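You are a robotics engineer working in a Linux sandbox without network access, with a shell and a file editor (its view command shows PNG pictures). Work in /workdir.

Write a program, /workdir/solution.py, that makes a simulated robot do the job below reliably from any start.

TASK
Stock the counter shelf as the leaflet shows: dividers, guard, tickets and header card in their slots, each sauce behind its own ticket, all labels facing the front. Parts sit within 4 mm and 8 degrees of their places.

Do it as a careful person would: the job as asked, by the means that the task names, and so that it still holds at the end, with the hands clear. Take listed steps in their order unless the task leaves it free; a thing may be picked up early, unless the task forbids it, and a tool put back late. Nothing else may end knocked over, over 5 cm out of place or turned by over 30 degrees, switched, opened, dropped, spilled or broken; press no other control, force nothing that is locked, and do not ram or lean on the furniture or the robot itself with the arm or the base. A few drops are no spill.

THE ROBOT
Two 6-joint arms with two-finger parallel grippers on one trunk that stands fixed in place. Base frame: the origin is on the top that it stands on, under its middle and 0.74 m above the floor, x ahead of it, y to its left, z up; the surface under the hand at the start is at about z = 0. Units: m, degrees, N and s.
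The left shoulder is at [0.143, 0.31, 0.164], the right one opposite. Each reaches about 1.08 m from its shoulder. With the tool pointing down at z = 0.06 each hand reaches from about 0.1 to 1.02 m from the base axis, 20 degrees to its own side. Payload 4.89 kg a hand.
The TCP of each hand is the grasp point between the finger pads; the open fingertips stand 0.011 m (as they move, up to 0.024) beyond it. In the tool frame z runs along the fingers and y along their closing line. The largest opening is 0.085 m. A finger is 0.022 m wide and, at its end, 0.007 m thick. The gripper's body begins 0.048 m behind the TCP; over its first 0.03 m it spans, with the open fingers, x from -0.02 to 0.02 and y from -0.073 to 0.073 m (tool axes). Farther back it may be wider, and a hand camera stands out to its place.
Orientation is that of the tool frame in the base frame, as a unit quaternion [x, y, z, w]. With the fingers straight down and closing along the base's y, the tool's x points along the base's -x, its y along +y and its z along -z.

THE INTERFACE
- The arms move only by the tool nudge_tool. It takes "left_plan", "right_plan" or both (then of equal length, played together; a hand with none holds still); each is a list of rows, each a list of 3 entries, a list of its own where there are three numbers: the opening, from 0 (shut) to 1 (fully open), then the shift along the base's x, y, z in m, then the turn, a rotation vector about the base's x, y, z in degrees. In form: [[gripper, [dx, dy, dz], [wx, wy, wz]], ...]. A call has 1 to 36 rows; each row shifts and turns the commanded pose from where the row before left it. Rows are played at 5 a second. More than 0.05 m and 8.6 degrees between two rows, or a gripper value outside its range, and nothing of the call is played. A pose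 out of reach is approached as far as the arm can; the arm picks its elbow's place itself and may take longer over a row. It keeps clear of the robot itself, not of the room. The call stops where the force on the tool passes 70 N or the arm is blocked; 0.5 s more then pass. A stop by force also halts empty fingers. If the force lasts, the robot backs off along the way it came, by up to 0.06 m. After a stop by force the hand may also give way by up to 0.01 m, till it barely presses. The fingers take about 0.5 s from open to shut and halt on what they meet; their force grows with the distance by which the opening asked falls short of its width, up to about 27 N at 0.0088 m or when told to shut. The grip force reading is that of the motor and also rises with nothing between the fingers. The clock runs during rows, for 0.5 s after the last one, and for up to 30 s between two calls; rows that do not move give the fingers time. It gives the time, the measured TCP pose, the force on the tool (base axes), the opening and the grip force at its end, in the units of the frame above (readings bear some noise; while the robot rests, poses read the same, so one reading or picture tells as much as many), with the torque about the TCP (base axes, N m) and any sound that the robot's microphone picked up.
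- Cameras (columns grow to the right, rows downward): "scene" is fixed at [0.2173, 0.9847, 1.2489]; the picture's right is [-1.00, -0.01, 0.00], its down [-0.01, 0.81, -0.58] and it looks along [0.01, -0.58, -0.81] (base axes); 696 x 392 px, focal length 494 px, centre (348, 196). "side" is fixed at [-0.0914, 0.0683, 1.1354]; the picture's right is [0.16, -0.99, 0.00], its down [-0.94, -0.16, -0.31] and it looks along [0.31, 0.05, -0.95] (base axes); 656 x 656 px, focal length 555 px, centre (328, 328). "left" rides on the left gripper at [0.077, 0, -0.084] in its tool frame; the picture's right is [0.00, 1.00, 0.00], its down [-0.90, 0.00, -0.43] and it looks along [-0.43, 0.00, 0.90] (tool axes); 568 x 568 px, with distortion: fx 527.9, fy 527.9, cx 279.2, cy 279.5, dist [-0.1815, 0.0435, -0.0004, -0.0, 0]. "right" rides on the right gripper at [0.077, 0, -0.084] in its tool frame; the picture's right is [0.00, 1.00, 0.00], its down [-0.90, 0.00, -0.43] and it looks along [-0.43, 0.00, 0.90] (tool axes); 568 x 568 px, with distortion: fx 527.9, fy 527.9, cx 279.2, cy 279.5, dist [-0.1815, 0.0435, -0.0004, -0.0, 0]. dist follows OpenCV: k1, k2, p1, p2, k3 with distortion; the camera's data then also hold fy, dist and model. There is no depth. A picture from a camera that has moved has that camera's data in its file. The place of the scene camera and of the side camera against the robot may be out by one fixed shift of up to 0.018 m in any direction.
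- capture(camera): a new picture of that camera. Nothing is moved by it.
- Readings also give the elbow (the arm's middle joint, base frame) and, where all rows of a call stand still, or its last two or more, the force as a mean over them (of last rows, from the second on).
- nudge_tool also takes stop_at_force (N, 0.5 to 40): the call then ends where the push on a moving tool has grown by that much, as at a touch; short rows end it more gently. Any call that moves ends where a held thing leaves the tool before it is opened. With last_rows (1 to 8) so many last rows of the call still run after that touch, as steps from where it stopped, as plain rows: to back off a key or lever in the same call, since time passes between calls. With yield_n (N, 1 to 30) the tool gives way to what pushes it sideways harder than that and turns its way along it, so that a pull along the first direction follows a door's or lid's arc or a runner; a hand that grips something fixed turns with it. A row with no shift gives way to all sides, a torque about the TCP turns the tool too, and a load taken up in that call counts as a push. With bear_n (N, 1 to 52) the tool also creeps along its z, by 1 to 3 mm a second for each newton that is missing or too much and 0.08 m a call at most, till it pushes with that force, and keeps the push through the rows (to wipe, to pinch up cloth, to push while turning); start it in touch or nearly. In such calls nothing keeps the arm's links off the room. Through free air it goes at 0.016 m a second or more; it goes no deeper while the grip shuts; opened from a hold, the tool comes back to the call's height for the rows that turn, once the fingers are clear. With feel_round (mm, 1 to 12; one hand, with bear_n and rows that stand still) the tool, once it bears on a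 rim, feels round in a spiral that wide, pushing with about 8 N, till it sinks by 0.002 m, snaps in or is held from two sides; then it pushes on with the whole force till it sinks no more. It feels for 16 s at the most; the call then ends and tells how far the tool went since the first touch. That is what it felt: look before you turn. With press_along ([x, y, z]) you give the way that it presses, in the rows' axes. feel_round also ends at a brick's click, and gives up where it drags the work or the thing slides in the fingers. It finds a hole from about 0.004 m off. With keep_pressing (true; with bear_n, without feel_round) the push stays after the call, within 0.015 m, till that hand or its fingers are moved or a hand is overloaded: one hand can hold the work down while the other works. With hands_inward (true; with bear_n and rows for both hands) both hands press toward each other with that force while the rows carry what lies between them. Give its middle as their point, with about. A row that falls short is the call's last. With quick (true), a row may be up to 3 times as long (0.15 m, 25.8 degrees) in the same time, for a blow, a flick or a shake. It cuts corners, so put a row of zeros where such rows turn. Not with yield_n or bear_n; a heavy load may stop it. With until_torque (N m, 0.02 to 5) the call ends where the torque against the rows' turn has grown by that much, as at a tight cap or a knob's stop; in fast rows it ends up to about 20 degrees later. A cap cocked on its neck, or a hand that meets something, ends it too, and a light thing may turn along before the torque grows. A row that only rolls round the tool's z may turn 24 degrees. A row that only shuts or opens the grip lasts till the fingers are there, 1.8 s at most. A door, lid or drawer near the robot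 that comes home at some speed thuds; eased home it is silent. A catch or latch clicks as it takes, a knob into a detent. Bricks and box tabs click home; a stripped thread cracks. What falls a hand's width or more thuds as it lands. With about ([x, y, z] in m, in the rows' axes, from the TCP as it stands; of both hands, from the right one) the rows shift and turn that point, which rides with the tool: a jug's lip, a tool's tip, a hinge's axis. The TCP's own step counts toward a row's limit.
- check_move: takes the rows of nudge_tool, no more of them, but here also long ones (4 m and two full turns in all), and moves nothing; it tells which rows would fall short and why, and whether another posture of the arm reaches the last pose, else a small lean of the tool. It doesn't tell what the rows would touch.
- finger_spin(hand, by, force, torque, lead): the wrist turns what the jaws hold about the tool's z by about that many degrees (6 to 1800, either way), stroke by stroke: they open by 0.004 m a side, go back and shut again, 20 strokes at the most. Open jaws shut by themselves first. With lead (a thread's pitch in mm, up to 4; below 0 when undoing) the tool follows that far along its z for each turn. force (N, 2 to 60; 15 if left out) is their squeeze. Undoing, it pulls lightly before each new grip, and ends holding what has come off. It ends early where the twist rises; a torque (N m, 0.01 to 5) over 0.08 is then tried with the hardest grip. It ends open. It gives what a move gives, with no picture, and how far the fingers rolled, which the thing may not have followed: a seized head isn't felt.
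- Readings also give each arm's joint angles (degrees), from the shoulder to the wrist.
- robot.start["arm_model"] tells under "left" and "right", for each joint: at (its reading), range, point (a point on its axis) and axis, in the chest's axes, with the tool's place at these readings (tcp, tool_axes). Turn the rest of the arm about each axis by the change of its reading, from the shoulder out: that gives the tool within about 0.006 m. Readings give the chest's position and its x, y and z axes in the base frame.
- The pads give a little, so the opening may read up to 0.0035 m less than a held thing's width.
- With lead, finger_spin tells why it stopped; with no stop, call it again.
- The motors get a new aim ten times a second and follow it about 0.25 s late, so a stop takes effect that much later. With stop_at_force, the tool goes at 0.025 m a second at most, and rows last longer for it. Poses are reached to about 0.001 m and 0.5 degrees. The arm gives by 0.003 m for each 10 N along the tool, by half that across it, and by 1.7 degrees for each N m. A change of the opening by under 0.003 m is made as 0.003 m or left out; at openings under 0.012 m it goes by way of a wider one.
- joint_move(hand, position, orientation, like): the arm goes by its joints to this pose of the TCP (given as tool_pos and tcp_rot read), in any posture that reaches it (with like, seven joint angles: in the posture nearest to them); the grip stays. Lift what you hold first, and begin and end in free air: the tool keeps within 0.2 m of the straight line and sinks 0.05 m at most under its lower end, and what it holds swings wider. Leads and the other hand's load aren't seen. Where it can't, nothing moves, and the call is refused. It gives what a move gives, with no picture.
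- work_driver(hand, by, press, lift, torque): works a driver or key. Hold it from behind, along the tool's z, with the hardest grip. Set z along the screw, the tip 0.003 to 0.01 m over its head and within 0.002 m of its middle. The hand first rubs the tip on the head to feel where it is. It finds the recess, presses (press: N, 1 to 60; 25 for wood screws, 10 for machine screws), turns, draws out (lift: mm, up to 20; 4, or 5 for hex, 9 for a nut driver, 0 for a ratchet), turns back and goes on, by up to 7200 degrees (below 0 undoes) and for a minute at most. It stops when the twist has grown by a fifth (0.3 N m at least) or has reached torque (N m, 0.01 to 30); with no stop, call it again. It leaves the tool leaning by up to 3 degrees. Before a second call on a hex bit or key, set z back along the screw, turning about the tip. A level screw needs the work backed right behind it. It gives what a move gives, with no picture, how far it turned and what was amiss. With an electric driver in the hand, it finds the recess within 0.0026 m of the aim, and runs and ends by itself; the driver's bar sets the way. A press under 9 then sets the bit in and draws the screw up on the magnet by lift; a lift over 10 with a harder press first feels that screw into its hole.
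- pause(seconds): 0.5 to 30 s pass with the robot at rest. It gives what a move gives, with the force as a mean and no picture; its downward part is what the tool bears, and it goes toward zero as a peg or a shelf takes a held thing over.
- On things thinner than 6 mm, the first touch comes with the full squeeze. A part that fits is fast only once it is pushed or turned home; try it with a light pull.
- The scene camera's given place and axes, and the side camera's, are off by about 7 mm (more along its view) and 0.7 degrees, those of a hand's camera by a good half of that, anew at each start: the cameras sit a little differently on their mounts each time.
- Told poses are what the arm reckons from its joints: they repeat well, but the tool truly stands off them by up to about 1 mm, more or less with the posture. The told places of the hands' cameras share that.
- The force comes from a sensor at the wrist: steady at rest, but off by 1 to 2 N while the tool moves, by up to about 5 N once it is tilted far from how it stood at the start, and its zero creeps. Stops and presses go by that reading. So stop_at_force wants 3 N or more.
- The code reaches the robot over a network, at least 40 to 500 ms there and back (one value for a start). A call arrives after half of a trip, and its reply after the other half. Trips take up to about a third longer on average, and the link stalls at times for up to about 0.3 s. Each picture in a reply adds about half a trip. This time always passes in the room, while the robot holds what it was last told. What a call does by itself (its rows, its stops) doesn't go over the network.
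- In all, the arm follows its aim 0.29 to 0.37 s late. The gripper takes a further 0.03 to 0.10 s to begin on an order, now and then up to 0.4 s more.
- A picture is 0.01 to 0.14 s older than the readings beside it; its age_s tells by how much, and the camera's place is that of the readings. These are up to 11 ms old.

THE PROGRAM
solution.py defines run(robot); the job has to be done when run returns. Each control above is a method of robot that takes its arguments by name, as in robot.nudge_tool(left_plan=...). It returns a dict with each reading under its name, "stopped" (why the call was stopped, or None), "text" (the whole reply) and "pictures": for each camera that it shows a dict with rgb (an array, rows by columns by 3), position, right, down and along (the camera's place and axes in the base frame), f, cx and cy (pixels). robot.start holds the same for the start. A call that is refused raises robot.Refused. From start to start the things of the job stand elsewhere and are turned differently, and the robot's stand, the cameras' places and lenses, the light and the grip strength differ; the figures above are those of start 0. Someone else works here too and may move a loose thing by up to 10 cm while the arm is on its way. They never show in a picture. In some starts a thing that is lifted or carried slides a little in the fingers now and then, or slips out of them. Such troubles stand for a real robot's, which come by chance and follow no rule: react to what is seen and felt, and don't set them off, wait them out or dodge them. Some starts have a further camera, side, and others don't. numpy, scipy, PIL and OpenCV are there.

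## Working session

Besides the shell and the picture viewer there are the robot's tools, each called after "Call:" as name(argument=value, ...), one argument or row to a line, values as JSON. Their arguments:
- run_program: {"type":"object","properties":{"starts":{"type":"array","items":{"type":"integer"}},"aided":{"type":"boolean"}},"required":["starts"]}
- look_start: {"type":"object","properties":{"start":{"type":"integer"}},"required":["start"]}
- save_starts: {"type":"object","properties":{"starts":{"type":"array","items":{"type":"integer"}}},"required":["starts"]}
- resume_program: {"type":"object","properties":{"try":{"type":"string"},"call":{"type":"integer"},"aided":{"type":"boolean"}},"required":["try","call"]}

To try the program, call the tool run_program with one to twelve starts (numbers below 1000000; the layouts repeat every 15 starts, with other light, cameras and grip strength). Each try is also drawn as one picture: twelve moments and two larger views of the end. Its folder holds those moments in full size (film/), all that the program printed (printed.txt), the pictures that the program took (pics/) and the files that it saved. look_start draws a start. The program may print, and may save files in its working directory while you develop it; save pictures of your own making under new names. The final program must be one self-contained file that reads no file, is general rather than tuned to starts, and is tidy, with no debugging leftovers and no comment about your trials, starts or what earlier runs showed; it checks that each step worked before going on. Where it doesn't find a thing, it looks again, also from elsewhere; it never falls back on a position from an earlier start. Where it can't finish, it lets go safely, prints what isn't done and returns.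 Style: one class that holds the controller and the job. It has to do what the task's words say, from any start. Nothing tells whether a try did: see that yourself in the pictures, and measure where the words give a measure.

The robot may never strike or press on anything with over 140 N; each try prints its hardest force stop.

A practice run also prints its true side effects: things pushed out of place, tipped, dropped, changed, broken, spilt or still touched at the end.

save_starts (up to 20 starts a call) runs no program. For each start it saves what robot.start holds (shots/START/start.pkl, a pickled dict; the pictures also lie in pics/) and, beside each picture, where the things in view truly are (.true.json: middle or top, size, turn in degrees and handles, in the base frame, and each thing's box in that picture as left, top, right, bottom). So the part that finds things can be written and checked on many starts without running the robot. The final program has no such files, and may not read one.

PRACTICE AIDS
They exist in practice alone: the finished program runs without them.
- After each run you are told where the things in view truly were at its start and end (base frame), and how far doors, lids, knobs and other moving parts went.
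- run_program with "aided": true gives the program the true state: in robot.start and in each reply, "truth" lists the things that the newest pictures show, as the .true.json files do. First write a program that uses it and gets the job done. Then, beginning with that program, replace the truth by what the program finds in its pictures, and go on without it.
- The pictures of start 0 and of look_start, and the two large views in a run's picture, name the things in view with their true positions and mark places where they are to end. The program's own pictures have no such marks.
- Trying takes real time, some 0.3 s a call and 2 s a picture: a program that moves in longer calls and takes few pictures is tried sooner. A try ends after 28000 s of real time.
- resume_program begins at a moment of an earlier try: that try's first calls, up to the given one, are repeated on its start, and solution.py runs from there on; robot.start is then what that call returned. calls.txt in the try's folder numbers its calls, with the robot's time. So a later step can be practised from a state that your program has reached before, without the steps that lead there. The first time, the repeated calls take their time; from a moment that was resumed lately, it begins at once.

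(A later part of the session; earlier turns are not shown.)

```bash
cd /workdir; cat src/62_plan.py src/63_move.py src/64_look.py src/65_survey.py
```

```text
    # ---- planning

    def room(self, hand, joints, opening, load=None, skip=(), idle=None, high=False):
        """The least room, in mm, that an arm has in each of some postures (n, 6). load is a thing
        and its grasp, skip are things to ignore, idle is the other arm's posture; with high, it
        counts as little room to be lower than the tallest loose thing, and the load hangs lower."""
        spare = np.minimum(joints - JOINT_LOW, JOINT_HIGH - joints).min(1)
        valid = spare > -4
        room = np.where(valid, np.maximum(TIGHT + 4 * spare, 0.5), -100)
        if not valid.any():
            return room
        joints, other = joints[valid], OTHER[hand]
        idle = self.joints(other) if idle is None else idle
        tool, held = hand_spheres(round(opening)), np.zeros((0, 4))
        if load:
            held, skip = carry(invert(load[1]), thing_spheres(load[0].kind)), (*skip, load[0])
        elbow, _, across, poses = skeleton(hand, joints)
        spheres = np.concatenate([arm_spheres(hand, joints), carry(poses, np.r_[tool, held])], 1)
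        spheres[:, 33 + len(tool):, 2] -= SLIDE * high
        centres, radii = spheres[..., :3], spheres[..., 3]
        gaps = np.minimum(centres[..., 2] - radii, 160)
        if high:
            gaps = np.minimum(gaps, np.maximum(gaps - 115, 3 + gaps / 40))
        if self.shelf:
            gaps = np.minimum(gaps, box_distance(apply(invert(self.shelf.pose), centres), BEYOND) - radii)
        gaps = np.minimum(gaps, 40)
        gaps[:, :13] = 40
        for thing in self.things:
            if not any(thing is skipped for skipped in skip):
                middle, extent = bounds_of(thing.kind)
                off = centres - apply(thing.pose, middle)
                near = dot(off, off) < (extent + radii + gaps) ** 2
                near[:, :3] = False
                gaps[near] = np.minimum(gaps[near], distance_to(thing, centres[near]) - radii[near])
        gaps[:, 3] *= 8
        gaps[:, 4:33] -= 3
        hanging = skeleton(other, idle)[3]
        fixed = arm_capsules(other, idle) + [(hanging[:3, 3], apply(hanging, [20, 0, -90]), 75)]
        fixed = MAST + fixed[:3] + [(a, b, radius + 12) for a, b, radius in fixed[3:]]
        own = [(a[:, None], b[:, None], radius) for a, b, radius in arm_capsules(hand, joints)]
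        for first, (a, b, radius) in [(4, c) for c in fixed] + [(21, c) for c in own[:4]] + [(30, own[4])]:
            apart = segment_distance(centres[:, first:], np.array(a, float), np.array(b, float)) - radius
            apart[:, 33 + len(tool) - first:] += 18 if radius == FOOT else -6
            gaps[:, first:] = np.minimum(gaps[:, first:], 2 * (apart - radii[:, first:]) - 4)
        # An upper arm that leans forward needs more room from the mast than its shape tells.
        flank = 0.15 * SHOULDER[hand] + 0.85 * elbow + 140 * across
        mast = segment_distance(flank, *np.array(MAST[1][:2], float)) - 130 + np.maximum(30 - joints[:, 1], 0)
        room[valid] = np.min([room[valid], gaps.min(1), np.maximum(2 * mast, 0.5)], 0)
        return room

    def way_up(self, hand, pose, **setting):
        """Postures straight up from a pose, as far as it takes to have room."""
        joints = joints_for(hand, np.array([shift(z=z) @ pose for z in range(0, 260, 12)]))
        room = bare = self.room(hand, joints, high=True, **setting)
        if setting['load']:
            bare = self.room(hand, joints, **{**setting, 'load': None, 'skip': setting['load'][:1]})
        blocked = (bare < min(bare[0], TIGHT) - 1) | (room < min(room[0], SEATED))
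        count = np.argmax(np.r_[False, blocked[1:], True])
        return joints[:np.argmax(np.minimum(room[:count], ROOMY) - 0.02 * np.arange(count)) + 1]

    def detours(self, hand, a, b, **setting):
        """The corners of ways from one posture to another: ever higher ones, with the arm upright, then some aside."""
        for share in (0, 0.12, 0.25, 0.5, 1):
            yield a, raised(a, share), raised(b, share), b
        for share in (0.5, 1):
            top = raised(raised(a, share), share)
            yield a, top, np.r_[b[0], top[1:]], raised(b, share), b
        for share in (0.5, 1):
            yield a, raised(a, share), np.r_[a[0], PARKED[1:]], np.r_[b[0], PARKED[1:]], raised(b, share), b
        random = np.random.default_rng(0)
        aside = random.normal(size=(150, 6)) * [35, 15, 25, 20, 15, 30]
        aside[:, 3] += aside[:, 1] + aside[:, 2]
        aside[:, 3:5] *= [[1, 0]] if setting['load'] else 1
        corners = a + random.uniform(size=(150, 1)) * (b - a) + aside
        corners = corners[self.room(hand, corners, high=True, **setting) > ROOMY]
        for corner in sorted(corners, key=lambda c: np.abs(c - a)[:3].max() + np.abs(c - b)[:3].max())[:24]:
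            yield a, corner, b

    def crossings(self, hand, a, b, **setting):
        """Ways of postures from one to another: the detours that have room, then the least cramped."""
        ends = self.room(hand, np.array([a, b]), high=True, **setting)
        if ends[1] < 0 or ends[0] < (0 if setting['load'] else SEATED):
            return
        cramped = []
        for corners in self.detours(hand, a, b, **setting):
            joints = np.concatenate([joint_line(*pair) for pair in zip(corners, corners[1:])])
            room = self.room(hand, joints, high=True, **setting)
            gone = np.cumsum(np.abs(np.diff(np.r_[[a], joints], axis=0))[:, :3].max(1))
            lack = (np.minimum(np.minimum(ends[0] + gone, ends[1] + gone[-1] - gone) - 1, ROOMY - 4) - room).max()
            if room.min() > min(ends[0] - 1, TIGHT):
                if lack < 2:
                    yield joints
                elif lack < 14:
                    cramped.append((lack + len(joints) / 20, joints))
        yield from (joints for _, joints in sorted(cramped, key=lambda way: way[0]))

    def routes(self, hand, start, goal, **setting):
        """Ways of postures from one pose to another: straight up, across with room, straight down."""
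        up, down = self.way_up(hand, start, **setting), self.way_up(hand, goal, **setting)[::-1]
        return (np.concatenate([up, across, down[1:]]) for across in self.crossings(hand, up[-1], down[0], **setting))

    def parking(self, hand):
        """The upright posture that is turned as far out of the way as the things round the foot allow."""
        swing = joint_line(np.r_[self.joints(hand)[0], PARKED[1:]], PARKED)
        housing = arm_spheres(hand, swing)[:, 3]
        gaps = np.min([distance_to(thing, housing[:, :3]) - housing[:, 3] for thing in self.things], 0)
        free = np.argmax(np.r_[gaps < min(gaps[0], 1), True])
        return swing[max(free - 1 - 4 * (free < len(swing)), 0)]

    def grasp_room(self, hand, thing, pose, grasps):
        """The room that a hand has with each grasp of a thing at a pose, and just above it."""
        setting = dict(opening=opening_for(thing.kind, *grasps[:1]), skip=(thing,), idle=self.parking(OTHER[hand]))
        joints = joints_for(hand, pose @ grasps)
        room = np.fmin(self.room(hand, joints, **setting), (JOINT_HIGH[5] - np.abs(joints[:, 5])) / 2)
        fits = room > TIGHT
        above = self.room(hand, joints_for(hand, shift(z=50) @ pose @ grasps[fits]), **setting)
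        room[fits] = np.minimum(room[fits], above)
        return room

    def carry_way(self, hand, thing, grasp, goal):
        """A way of postures with a thing to above a pose; None unless the robot accepts it and one to the thing."""
        setting = dict(opening=opening_for(thing.kind, grasp), idle=self.parking(OTHER[hand]))
        start, end, load = thing.pose @ grasp, hover_over(thing.kind, goal) @ grasp, (thing, grasp)
        onward = next(self.routes(hand, shift(z=LIFT) @ start, end, load=load, **setting), None)
        if onward is None:
            return None
        room = self.room(hand, onward, load=load, **setting)
        toward = next(self.routes(hand, self.aim[hand], start, load=None, skip=(thing,), **setting), None)
        if toward is None or room.min() < min(room[0], SEATED):
            return None
        self.park(OTHER[hand])
        ways = [toward, np.r_[onward, [joints_for(hand, goal @ grasp)]]]
        return onward if self.accepts(hand, ways, setting['opening']) else None

    def failures_with(self, thing):
        return [plan for plan in self.failures if plan.thing.name == thing.name]

    def plan_carry(self, thing, goal):
        """The best hand and grasp to take a thing to a pose, or None. Grasps like those that failed are shunned."""
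        grasps, costs = grasps_of(thing.kind)
        costs = np.tile(costs, (2, 1))

        def likeness(grasp):
            unlike = ((grasps - grasp)[:, :3] * [1, 1, 1, 0.02]) ** 2
            return np.exp(-4 * unlike.sum((1, 2))) + 0.5 * np.exp(-20 * unlike[..., 2].sum(1))

        for cost, hand in zip(costs, HANDS):
            room = self.grasp_room(hand, thing, goal, grasps)
            fits = room > TIGHT
            room[fits] = np.minimum(room[fits], self.grasp_room(hand, thing, thing.pose, grasps[fits]))
            cost += np.where(room > TIGHT, 30 / np.maximum(room, TIGHT), np.inf)
            cost += np.linalg.norm((thing.pose[:3, 3] - SHOULDER[hand])[:2]) / 200
            cost += sum(1.5 + 2 * likeness(failed.grasp) for failed in self.failures_with(thing) if failed.hand == hand)
        for _ in range(min(np.isfinite(costs).sum(), 20)):
            side, best = np.unravel_index(costs.argmin(), costs.shape)
            hand, grasp = HANDS[side], grasps[best]
            way = self.carry_way(hand, thing, grasp, goal)
            if way is not None:
                return SimpleNamespace(thing=thing, hand=hand, grasp=grasp, goal=goal, way=way, pinch=None)
            costs[side] += 2 * likeness(grasp)
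            costs[side, best] = np.inf
        return None

    def perch(self, hand, plate, pinch):
        """The nearest pose in which a fallen plate lies on a holder's ribs, so that the fingers reach well round it."""
        lying, others = resting(plate.kind, -90 * np.sign(pinch[1, 2]), 18), all_but(plate, self.things)
        poses = [self.fixture['rack'].pose @ stand(x, y, yaw + more) @ lying
                 for _, x, y, yaw, _ in HOLDERS for more in range(0, 360, 90)]
        for pose in sorted(poses, key=lambda pose: np.linalg.norm(step_between(plate.pose, pose))):
            rim = carry(shift(z=3) @ pose, thing_spheres(plate.kind))[:, :3]
            if (min(distance_to(other, rim).min() for other in others) > 2 and vacant(pose, others)
                    and self.grasp_room(hand, plate, pose, pinch[None] @ shift(z=9))[0] > TIGHT):
                return pose
        raise RuntimeError(f'nowhere to lay the {plate.name}')

    def meetings(self, giver, thing, pinch, grasp):
        """Poses in free air, the lowest first, in which a thing may pass from a pinch to the other hand's grasp."""
        taker, down = OTHER[giver], unit(pinch[:3, 2] + grasp[:3, 2])
        lean = turn(*unit(np.cross(UP, down)) * np.degrees(np.arccos(-down[2]))) @ shift(*-pinch[:3, 3])
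        places = product((200, 280, 360), (560, 440, 320), (0, -150, 150), range(0, 360, 30))
        poses = np.array([stand(x, y, yaw, z) @ lean for z, x, y, yaw in places])
        near = {giver: joints_for(giver, poses @ pinch), taker: joints_for(taker, poses @ grasp)}
        back = {giver: joints_for(giver, poses @ pinch @ shift(z=-APART)),
                taker: joints_for(taker, poses @ shift(z=APART) @ grasp)}
        room = [self.room(hand, near[hand], FULL_OPENING, (thing, hold), idle=self.parking(OTHER[hand]), high=True)
                for hand, hold in ((giver, pinch), (taker, grasp))]
        for k in np.flatnonzero(np.min(room, 0) > ROOMY):
            if all(self.room(hand, back[hand][[k]], FULL_OPENING, idle=near[OTHER[hand]][k])[0] > ROOMY
                   for hand in HANDS):
                yield poses[k]

    def hand_over_options(self, thing, goal):
        """Cost, taking hand, pinch and grasp of each way to pass a fallen thing from one hand to the other."""
        pinches, (grasps, costs) = pinches_of(thing.kind), grasps_of(thing.kind)
        for giver, hand in permutations(HANDS):
            room = self.grasp_room(hand, thing, goal, grasps)
            usable, base = grasps[room > TIGHT], (costs + 30 / np.maximum(room, TIGHT))[room > TIGHT]
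            for pinch, room in zip(pinches, self.grasp_room(giver, thing, thing.pose, pinches)):
                if room > TIGHT and len(usable):
                    apart = hands_apart(thing.kind, pinch @ shift(z=9), usable)
                    cost = np.where(apart > 6, base + 60 / np.maximum(apart, 6), np.inf) + 15 / room
                    cost += 20 * (thing.pose @ pinch)[2, 2]
                    cost += np.linalg.norm(pinch[:3, 3] - bounds_of(thing.kind)[0]) / 20
                    cost += sum(2 + 3 * np.allclose(failed.pinch, pinch) for failed in self.failures_with(thing)
                                if failed.hand == hand and failed.pinch is not None)
                    if np.isfinite(cost.min()):
                        yield cost.min(), hand, pinch, usable[cost.argmin()]

    def plan_hand_over(self, thing, goal):
        """A plan by which one hand pinches a fallen thing up and the other takes it on to a pose, or None."""
        fallen = thing.pose
        for _, hand, pinch, grasp in sorted(self.hand_over_options(thing, goal), key=lambda option: option[0])[:10]:
            for meeting in islice(self.meetings(OTHER[hand], thing, pinch, grasp), 0, 12, 4):
                thing.pose = meeting
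                way = self.carry_way(hand, thing, grasp, goal)
                thing.pose = fallen
                if way is not None and self.carry_way(OTHER[hand], thing, pinch, meeting) is not None:
                    return SimpleNamespace(thing=thing, hand=hand, grasp=grasp, goal=goal, way=way,
                                           pinch=pinch, meeting=meeting)
        return None
    # ---- moving

    def rows(self, hand, poses, opening):
        steps = [step_between(a, b) for a, b in zip([self.aim[hand], *poses], poses)]
        return [[opening / FULL_OPENING, (move / 1000).round(7).tolist(), spin.round(5).tolist()]
                for move, spin in steps]

    def accepts(self, hand, ways, opening):
        """Whether the robot finds nothing against some ways of postures, one after the other."""
        poses = []
        for way in (paced(hand, way) for way in ways):
            count = min(len(way), 36 // len(ways))
            poses.extend(way[len(way) * np.arange(1, count + 1) // count - 1])
        try:
            return 'short' not in self.robot.check_move(**{hand + '_plan': self.rows(hand, poses, opening)})['text']
        except self.robot.Refused:
            return False

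    def play(self, hand, poses, rest=2, **options):
        """Lead a hand through poses, one a row. Tells whether it came through without a stop."""
< truncated lines 241-384 >
...OMY / 2
        wishes, poses, joints = wishes[fits], poses[fits], joints[fits]
        cost = np.abs(wishes[:, 1]) / 12 + 4 * wishes[:, 2]
        cost += np.abs(joints - self.posture(hand)).max(1, initial=0) / 150
        cost += 5 * self.blocked(hand, joints, target, subject) + np.abs(wrap(wishes[:, :1] - yaws)).min(1) / 25
        for _ in range(min(len(cost), 8)):
            pose = poses[cost.argmin()]
            if self.travel(hand, pose):
                return True
            cost += 5 * (np.linalg.norm(poses[:, :3, 3] - pose[:3, 3], axis=1) < 90)
        return False

    def look_round(self, thing, point, distance, yaws, slant=CAMERA_SLANT, far_hand=False):
        """Pictures of a point of a thing along each of some yaws of the thing, by the nearer hand or the other."""
        target = apply(thing.pose, point)
        hand = 'left' if (target[1] > 0) != far_hand else 'right'
        self.park(OTHER[hand])
        shoot = self.shelf_picture if thing is self.shelf else self.picture
        return [shoot(hand) for yaw in yaws
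                if self.face(hand, target, distance, [yaw_of(thing.pose) + yaw], slant, thing)]

    def refit(self, views, thing, spread, reach=8, pivot=(0, 0, 0)):
        """Fit a thing to views; gives the share of its edges that match, or 0 where too few show."""
        (count, match), = fit(views, [thing], self.things, spread, reach, pivot) if views else [(0, 0)]
        return match if count > 10 else 0.0

    def shelf_picture(self, hand):
        """A picture, with its camera and tool shifted so that the shelf shows where it is known to be."""
        view, known = self.picture(hand), self.shelf.pose
        match = self.refit([view], self.shelf, [2, 2, 2, 0.1, 0.1, 0.4], 12, (0, 0, 60))
        error, self.shelf.pose = known @ invert(self.shelf.pose), known
        if match > 0.3:
            view.camera, view.tool = error @ view.camera, error @ view.tool
        return view

    def calibrate(self, hand):
        """Learn how a hand's camera sits, from the shelf as it shows from all round."""
        self.park(OTHER[hand])
        shelf = self.shelf
        posts = (0, 340, 135), (60, 215, 75), (0, 300, 0), (-60, 215, -75), (0, 340, -135)
        views = [self.picture(hand) for y, away, yaw in posts
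                 if self.face(hand, apply(shelf.pose, [-15, y, 60]), away, [yaw_of(shelf.pose) + yaw], subject=shelf)]
        require(len(views) > 2, 'too few views of the shelf')
        for reach in (12, 0):
            (_, match), = fit(views, [shelf], self.things, [3, 3, 0.2, 0.02, 0.02, 0.5], reach, calibrate=True)
        require(match > 0.5, 'cannot make out the shelf')
    # ---- taking stock of the counter

    def riders(self, fixture):
        return [thing for thing in self.things if stands_on(fixture, thing)]

    def move_with_riders(self, fixture, pose):
        move = pose @ invert(fixture.pose)
        for thing in self.riders(fixture) + [fixture]:
            thing.pose = move @ thing.pose

    def find_fixture(self, kind, views):
        parts, yaws, least = SOUGHT[kind]
        others = [fixture for fixture in self.fixture.values() if fixture.kind != kind]
        scores = plan_scores(without(views, others), parts, yaws)
        for score, pose in plan_peaks(scores, yaws, 4, 60):
            thing = new_thing(kind, pose @ parts[0][1])
            if kind == 'shelf':
                for mount in self.mount.values():
                    mount[:] = 0
                (count, match), = fit(views, [thing], [], [4, 4, 0.3, 0, 0, 1], 12, calibrate=True)
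            else:
                (count, match), = fit(views, [thing], others, [8, 8, 0, 0, 0, 2], 16)
            expected = kind in self.fixture and stands_at(self.fixture[kind], thing.pose)
            if score > 0.8 * scores.max() and count > 300 and match > least * (0.7 if expected else 1):
                return thing
        return None

    def find_jars(self, views, kind, count, middle, radius):
        """Up to so many upright jars of a kind within a radius of a point, at its level."""
        found, known = [], [thing for thing in self.things if thing.kind in JARS]
        for score, pose in jar_peaks(views, kind, count + 2, middle, radius):
            jar = new_thing(kind, pose)
            if middle[2] < 10:
                jar.pose[2, 3] = 4 * stands_on(self.fixture['tray'], jar)
            if score > 0.05 and all(distance_to(other, pose[:3, 3] + 20 * UP) > 12 for other in known):
                match = self.refit(views, jar, [5, 5, 0, 0, 0, 0], 10)
                if match > 0.42 and not sinks_into(jar, self.fixture.values()):
                    found.append((score * match, jar))
        return [jar for _, jar in sorted(found, key=lambda one: -one[0])][:count]

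    def find_sauces(self, views):
        """Find anew the sauces that are not on the shelf yet, on the tray or near it. Tells whether all are there."""
        self.things = [thing for thing in self.things if thing.kind not in JARS or stands_on(self.shelf, thing)]
        views = without(views, [self.shelf, self.fixture['leaflet']])
        middle = apply(self.fixture['tray'].pose, 4 * UP)
        for kind, radius in product(SAUCES, (150, 300)):
            if self.missing(kind):
                self.things += self.find_jars(views, kind, self.missing(kind), middle, radius)
        return not any(map(self.missing, SAUCES))

    def missing(self, name):
        return len(self.places[name]) - sum(thing.name == name for thing in self.things)

    def survey(self):
        """Find everything from high above. The shoulders keep still until it is known what stands round them."""
        def rise(lean, elbow):
            for hand in HANDS:
                now = self.posture(hand)
                self.follow(hand, [np.r_[[now], joint_line(now, np.r_[now[0], lean, elbow, lean + elbow, 90, now[5]])]])

        def seek(what, finder):
            for lean, elbow, x in ((-4, 50, 400), (-20, 85, 200), (5, 45, 600), (None, None, None)):
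                found = finder()
                if found:
                    return found
                require(x, f'cannot find the {what}')
                rise(lean, elbow)
                views.extend(self.glance(hand, np.array([x, y, 40])) for hand in HANDS for y in (-350, 0, 350))

        rise(*HIGH)
        views = [self.glance(hand, np.array([x, SIDE[hand] * y, 40])) for hand in HANDS
                 for x, y in ((290, 400), (290, 130), (290, -140), (290, -420), (560, -330))]
        for kind in FIXTURES:
            self.fixture[kind] = seek(kind, lambda: self.find_fixture(kind, views))
            self.things.append(self.fixture[kind])
        self.things += [new_thing(kind, self.fixture['rack'].pose @ pose) for kind, pose in SOUGHT['rack'][0][1:]]
        # Which ticket is which is a guess until each is held up and read.
        for ticket, sauce in zip(self.things[-len(SAUCES):], SAUCES):
            ticket.name = sauce + ' ticket'
        self.rack_home = self.fixture['rack'].pose
        seek('sauces', lambda: self.find_sauces(views))

    def read_leaflet(self):
        """Learn from the leaflet's view from above which sauce belongs in which lane."""
        leaflet = self.fixture['leaflet']
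        patches = [[(x + a, y, z + b) for x, y, z in lane for a, b in product((-4, 0, 4), repeat=2)]
                   for lane in LEAFLET_LANES]
        for distance, yaw, far_hand in ((260, 90, False), (340, 120, False), (340, 60, True)):
            views = self.look_round(leaflet, [135, 0, 75], distance, [yaw], 45, far_hand)
            self.refit(views, leaflet, [6, 1, 2, 0.5, 0, 1.5], 25)
            colours = [colour_at(views, leaflet, patch, self.things) for patch in patches]
            lanes = all(colour is not None for colour in colours) and lane_order(colours)
            if lanes:
                self.places = places_for(lanes)
                return
        raise RuntimeError('cannot read the leaflet')

    def review(self, kind, yaws):
        """Close pictures from round the rack or the tray, by which it is found anew."""
        fixture = self.fixture[kind]
        for distance, far_hand in ((330, False), (480, False), (400, True), (330, False)):
            views = self.look_round(fixture, bounds_of(kind)[0] + 25 * UP, distance, yaws, 28, far_hand)
            found = views and self.find_fixture(kind, views)
            if found:
                moved = np.linalg.norm((found.pose - fixture.pose)[:3, 3])
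                self.move_with_riders(fixture, found.pose)
                if moved < 30:
                    return views
        raise RuntimeError(f'cannot find the {kind} again')

    def measure(self, views, thing):
        """Fit a thing near where it was; if that fails, also farther off, and a plate as leaning. Gives the match."""
        known, fits = thing.pose, []
        for way, lean, reach in ((1.5, 1, 12), (3, 4, 25)):
            thing.pose = known
            if not upright(known):
                self.refit(views, thing, [way, way, way, lean, 1.5, 0.5], reach, bounds_of(thing.kind)[0])
            elif thing.kind in PLATES:
                self.refit(views, thing, [way, way, 0.3, lean, 0, 1], reach)
            else:
                self.refit(views, thing, [1.7 * way, 1.7 * way, 0.3, 0, 0, 0], reach)
            fits.append((self.refit(views, thing, np.zeros(6), 0) - 0.05 * len(fits), levelled(thing)))
            if fits[0][0] > 0.65:
                break
        match, thing.pose = max(fits, key=lambda one: one[0])
        return match

    def find_plate(self, views, plate):
        """Measure a plate in its holder, or else in one that was taken to be empty. Tells whether it shows."""
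        rack, known = self.fixture['rack'], plate.pose
        holders = [rack.pose @ pose for kind, pose in SOUGHT['rack'][0][1:] if kind == plate.kind]
        for pose in [known] + [pose for pose in holders if vacant(pose, self.riders(rack))]:
            plate.pose = pose
            if self.measure(views, plate) > 0.5:
                return True
        plate.pose = known
        return False

    def rest_poses(self, views, thing, region):
        """Poses, each with its match, in which a dropped thing may have come to rest within a region of the plan."""
        bare = without(views, [other for other in all_but(thing, self.things) if other.kind not in FIXTURES])
        for tilt, levels in (JAR_RESTS if thing.kind in JARS else PLATE_RESTS).items():
            yaws = np.arange(0, 360 if tilt else 1 if thing.kind in JARS else 180, 3.0)
            for rest in (resting(thing.kind, tilt, level) for level in levels):
                for _, pose in plan_peaks(plan_scores(bare, [(thing.kind, rest)], yaws) * region, yaws, 3, 20):
                    thing.pose = pose @ rest
                    for spread, reach in (([5, 3, 3, 8, 1.5, 1], 20), ([1.5, 1.5, 1.5, 2, 1, 1], 8)):
                        (count, match), = fit(views, [thing], self.things, spread, reach, bounds_of(thing.kind)[0])
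                    if not sinks_into(thing, self.things):
                        yield match * min(count / 200, 1), thing.pose

    def orient(self, views, thing, found, last):
        """Match and pose of a dropped thing, turned the way round that its corners, colours and last pose suggest."""
        middle, fits = bounds_of(thing.kind)[0], []
        for flip in (turn(), turn(x=180), turn(y=180), turn(z=180)):
            thing.pose = found @ shift(*middle) @ flip @ shift(*-middle)
            match = self.refit(views, thing, [0.5] * 6, 0, middle) + 0.1 * semblance(views, thing, self.things)
            if thing.pose[2, 2] > -0.7:
                fits.append((match + 0.01 * dot(thing.pose[:3, 0], last[:3, 0]), thing.pose))
        return max(fits, key=lambda one: one[0])

    def find_astray(self, thing):
        """Seek a dropped thing, upright or fallen, round the pose in which it was last. Tells whether it shows."""
        last = thing.pose if thing.last is None else thing.last
        spot, fits = new_thing(thing.kind, stand(*last[:2, 3], yaw_of(last))), [(0.62, thing.pose)]
        thing.source = thing.pose if thing.source is None else thing.source
        for distance, radius in ((380, 150), (580, 330)):
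            views = self.look_round(spot, 40 * UP, distance, (-135, -45, 45, 135))
            rests = sorted(self.rest_poses(views, thing, plan_disc(last[:3, 3], radius)), key=lambda one: -one[0])
            fits += [self.orient(views, thing, pose, last) for _, pose in rests[:4]]
            match, thing.pose = max(fits, key=lambda one: one[0])
            if match > 0.78:
                break
        if thing.kind in JARS:
            self.read_label(thing, views, 0)
        return match > fits[0][0]

    def review_rack(self):
        """Measure the rack and the plates in it. Gives those that don't show."""
        views = self.review('rack', (-90, 0, 90, 180))
        return [plate for plate in self.riders(self.fixture['rack'])
                if plate.kind in PLATES and not self.find_plate(views, plate)]

    def read_ticket(self, ticket, view):
        """Tells whether a ticket can be read. If it is another than it was taken for, the two trade names."""
        sauce = ticket_sauce(view, ticket, self.things)
        for other in self.things:
            if other.name == f'{sauce} ticket' and not other.done:
                ticket.name, other.name = other.name, ticket.name
                require(other is ticket, f'this is the {ticket.name}')
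                return True
        return False

    def read_label(self, jar, views, least=3):
        """Turn a jar, as it is known, to where its label shows, if that is at least so sure. Gives how sure it is."""
        angle, lead = best_turn(sum(label_scores(view, jar, self.things) for view in views))
        if lead >= least:
            jar.pose = jar.pose @ turn(z=angle)
        return lead

    def loose_jars(self):
        return [thing for thing in self.things if thing.kind in JARS and not stands_on(self.shelf, thing)]

    def review_tray(self):
        """Find the sauces on the tray and which way they face. Those that don't show are sought where they were."""
        views = self.review('tray', (-135, -45, 45, 135))
        before = self.loose_jars()
        if not self.find_sauces(views):
            views += self.look_round(self.fixture['tray'], 40 * UP, 480, (-90, 0, 90, 180))
            self.find_sauces(views)
        jars = self.loose_jars()
        for jar in jars:
            self.refit(views, jar, [3, 3, 0, 0, 0, 0])
        if min([self.read_label(jar, views) for jar in jars], default=9) < 5:
            views += self.look_round(self.fixture['tray'], 40 * UP, 300, (-90, 0, 90, 180), 40)
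            for jar in jars:
                self.read_label(jar, views, 0)
        for jar in before:
            if self.missing(jar.kind) and vacant(jar.pose, jars) and self.find_astray(jar):
                self.things.append(jar)
```

```bash
cd /workdir; cat src/63_move.py; sed -n 1,70p src/64_look.py
```

```text
    # ---- moving

    def rows(self, hand, poses, opening):
        steps = [step_between(a, b) for a, b in zip([self.aim[hand], *poses], poses)]
        return [[opening / FULL_OPENING, (move / 1000).round(7).tolist(), spin.round(5).tolist()]
                for move, spin in steps]

    def accepts(self, hand, ways, opening):
        """Whether the robot finds nothing against some ways of postures, one after the other."""
        poses = []
        for way in (paced(hand, way) for way in ways):
            count = min(len(way), 36 // len(ways))
            poses.extend(way[len(way) * np.arange(1, count + 1) // count - 1])
        try:
            return 'short' not in self.robot.check_move(**{hand + '_plan': self.rows(hand, poses, opening)})['text']
        except self.robot.Refused:
            return False

    def play(self, hand, poses, rest=2, **options):
        """Lead a hand through poses, one a row. Tells whether it came through without a stop."""
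        rows = self.rows(hand, [*poses] + [poses[-1]] * rest, self.grip[hand])
        self.aim[hand] = poses[-1]
        for first in range(0, len(rows), 36):
            self.reply = self.robot.nudge_tool(**{hand + '_plan': rows[first:first + 36]}, **options)
            stopped = self.reply['stopped'] or 'out of reach' in self.reply['text']
            if stopped:
                self.aim[hand] = self.tool(hand)
            if self.load[hand]:
                thing, grasp = self.load[hand]
                thing.pose = self.tool(hand) @ invert(grasp)
                if 'left the tool' in self.reply['text'] or not self.holds(hand, thing):
                    self.load[hand], thing.pose = None, stand(*thing.pose[:2, 3], yaw_of(thing.pose))
                    raise RuntimeError(f'the {thing.name} has slipped out of the fingers')
            if stopped:
                return False
        return True

    def follow(self, hand, ways):
        """Go along the first of some ways of postures that the robot accepts. Tells whether the hand arrived."""
        joints = next((way for way in islice(ways, 5) if self.accepts(hand, [way], self.grip[hand])), None)
        if joints is None:
            return False
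        self.last_way[hand], poses = joints, paced(hand, joints)
        for rest in (poses, poses[-1:], poses[-1:]):
            if not self.play(hand, rest):
                return False
            move, spin = np.linalg.norm(step_between(self.tool(hand), poses[-1]), axis=1)
            if move < 1.8 and spin < 1:
                return True
        # The hand rests off its aim, as it may after a stop at speed: reckon anew from where it is.
        self.aim[hand] = self.tool(hand)
        return move < 6 and spin < 3

    def posture(self, hand):
        joints = joints_for(hand, self.aim[hand])
        return joints if np.isfinite(joints).all() else self.joints(hand)

    def setting(self, hand):
        return dict(opening=max(self.grip[hand], self.opening(hand)), load=self.load[hand])

    def travel(self, hand, pose):
        return self.follow(hand, self.routes(hand, self.aim[hand], pose, **self.setting(hand)))

    def creep(self, hand, pose, force=5, step=5.0):
        """Go straight to a pose, but stop at a touch. Tells whether the way was free."""
        return self.play(hand, line(self.aim[hand], pose, step, 2), stop_at_force=force)

    def approach(self, hand, pose):
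        """Come down to a pose in short steps, each making up for the play in the joints that the last one showed."""
        move, spin = np.zeros(3), np.zeros(3)
        for height in (9, 6, 4, 2, 0):
            wanted = shift(z=height) @ pose
            aim = turn(*spin) @ wanted
            aim[:3, 3] = wanted[:3, 3] + move
            if not self.creep(hand, aim, 4):
                return False
            short = step_between(self.tool(hand), wanted)
            move, spin = move + short[0] * [1, 1, 0], spin + short[1]
        return True

    def rise(self, hand):
        """Go straight up until the hand is clear of everything."""
        way = self.way_up(hand, self.aim[hand], **self.setting(hand))
        if len(way) > 1:
            self.creep(hand, skeleton(hand, way[-1])[3], 12)

    def set_grip(self, hand, opening):
        if self.grip[hand] != opening:
            self.grip[hand] = opening
            self.play(hand, [self.aim[hand]], rest=4)

    def park(self, hand):
        """Bring an arm out of the way; where no way leads there, it first goes back the way it came."""
        goal, back, setting = self.parking(hand), self.last_way[hand], self.setting(hand)
        for _ in range(2):
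            up = self.way_up(hand, self.aim[hand], **setting)
            if np.abs(up[0] - goal).max() < 3 or self.follow(
                    hand, (np.r_[up, across] for across in self.crossings(hand, up[-1], goal, **setting))):
                return
            if (back is not None and np.abs(back[-1] - up[0]).max() < 12
                    and self.room(hand, back, **setting).min() > SEATED):
                self.follow(hand, [np.r_[up[:1], back[::-1]]])
        raise RuntimeError(f'the {hand} arm cannot get out of the way')
    # ---- looking

    def picture(self, hand):
        shot = self.robot.capture(camera=hand)['pictures'][hand]
        camera = np.eye(4)
        camera[:3] = np.c_[shot['right'], shot['down'], shot['along'], 1000 * np.array(shot['position'])]
        view = SimpleNamespace(rgb=shot['rgb'], smooth=cv2.GaussianBlur(shot['rgb'].astype(np.float32), (0, 0), 0.7),
                               tool=self.tool(hand), camera=camera, mount=self.mount[hand], lens=shot['dist'],
                               focal=shot['f'], centre=np.array([shot['cx'], shot['cy']]))
        spheres = []
        for arm in HANDS:
            links = arm_spheres(arm, self.joints(arm)) * [1, 1, 1, 0.92]
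            fingers = hand_spheres(round(self.opening(arm)))
            if arm == hand:
                links, fingers = links[:21], fingers[fingers[:, 0] < 40]
            spheres += [links, carry(self.tool(arm), fingers + [0, 0, 0, 2.5 if view.mount.any() else 5])]
        view.open = open_pixels(view, np.concatenate(spheres))
        view.white = np.percentile(view.smooth[view.open > 0].mean(1), 85)
        return view

    def glance(self, hand, target):
        """Turn the wrist alone until its camera faces a point, and take a picture."""
        now = self.posture(hand)
        wrists = np.array(list(product(range(0, 141, 5), range(30, 151, 5), range(-165, 166, 15))))
        joints = np.c_[np.tile(now[:3], (len(wrists), 1)), wrists]
        poses = skeleton(hand, joints)[3]
        eyes = poses @ CAMERA @ turn(y=6)
        astray = unit(target - eyes[:, :3, 3]) - eyes[:, :3, 2]
        cost = 100 * dot(astray, astray) + poses[:, 2, 1] ** 2 + (1 + poses[:, 2, 2]) ** 2
        cost += ((wrists[:, 2] - now[5]) / 500) ** 2
        for goal in joints[np.argsort(cost)[:40]]:
            way = np.r_[[now], joint_line(now, goal)]
            room = self.room(hand, way, **self.setting(hand))
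            if room.min() >= min(room[0], ROOMY / 2) and self.follow(hand, [way]):
                break
        return self.picture(hand)

    def blocked(self, hand, joints, target, skip):
        """For which postures something stands between the hand's camera and a point."""
        eyes = (skeleton(hand, joints)[3] @ CAMERA)[:, :3, 3]
        hidden = np.zeros(len(eyes), bool)
        for links in (arm_spheres(hand, joints)[:, :21], arm_spheres(OTHER[hand], self.joints(OTHER[hand]))):
            hidden |= (segment_distance(links[..., :3], eyes[:, None], target) < links[..., 3] + 15).any(1)
        for thing in all_but(skip, self.things):
            back = invert(thing.pose)
            hidden |= hides(thing.kind, apply(back, eyes), apply(back, target))
        return hidden

    def face(self, hand, target, distance, yaws, slant=CAMERA_SLANT, subject=None, idle=None):
        """Bring a camera to face a point from about this distance and slant, along one of some yaws; tells whether
        it did. The subject does not count as hiding the point; idle is a posture that the other arm needs next."""
        self.rise(hand)
        self.set_grip(hand, FULL_OPENING)
        wishes = np.array(list(product(range(-180, 180, 15), (-20, -10, 0, 10), (1, 1.25, 1.6))), float)
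        wishes[:, 0] += yaws[0]
        poses = np.array([gaze(target, yaw, slant + more, distance * times) for yaw, more, times in wishes])
        joints = joints_for(hand, poses)
        room = self.room(hand, joints, high=True, **self.setting(hand))
        if idle is not None:
            room = np.minimum(room, self.room(hand, joints, idle=idle, **self.setting(hand)))
        fits = room > ROOMY / 2
        wishes, poses, joints = wishes[fits], poses[fits], joints[fits]
        cost = np.abs(wishes[:, 1]) / 12 + 4 * wishes[:, 2]
        cost += np.abs(joints - self.posture(hand)).max(1, initial=0) / 150
        cost += 5 * self.blocked(hand, joints, target, subject) + np.abs(wrap(wishes[:, :1] - yaws)).min(1) / 25
        for _ in range(min(len(cost), 8)):
            pose = poses[cost.argmin()]
            if self.travel(hand, pose):
                return True
            cost += 5 * (np.linalg.norm(poses[:, :3, 3] - pose[:3, 3], axis=1) < 90)
```

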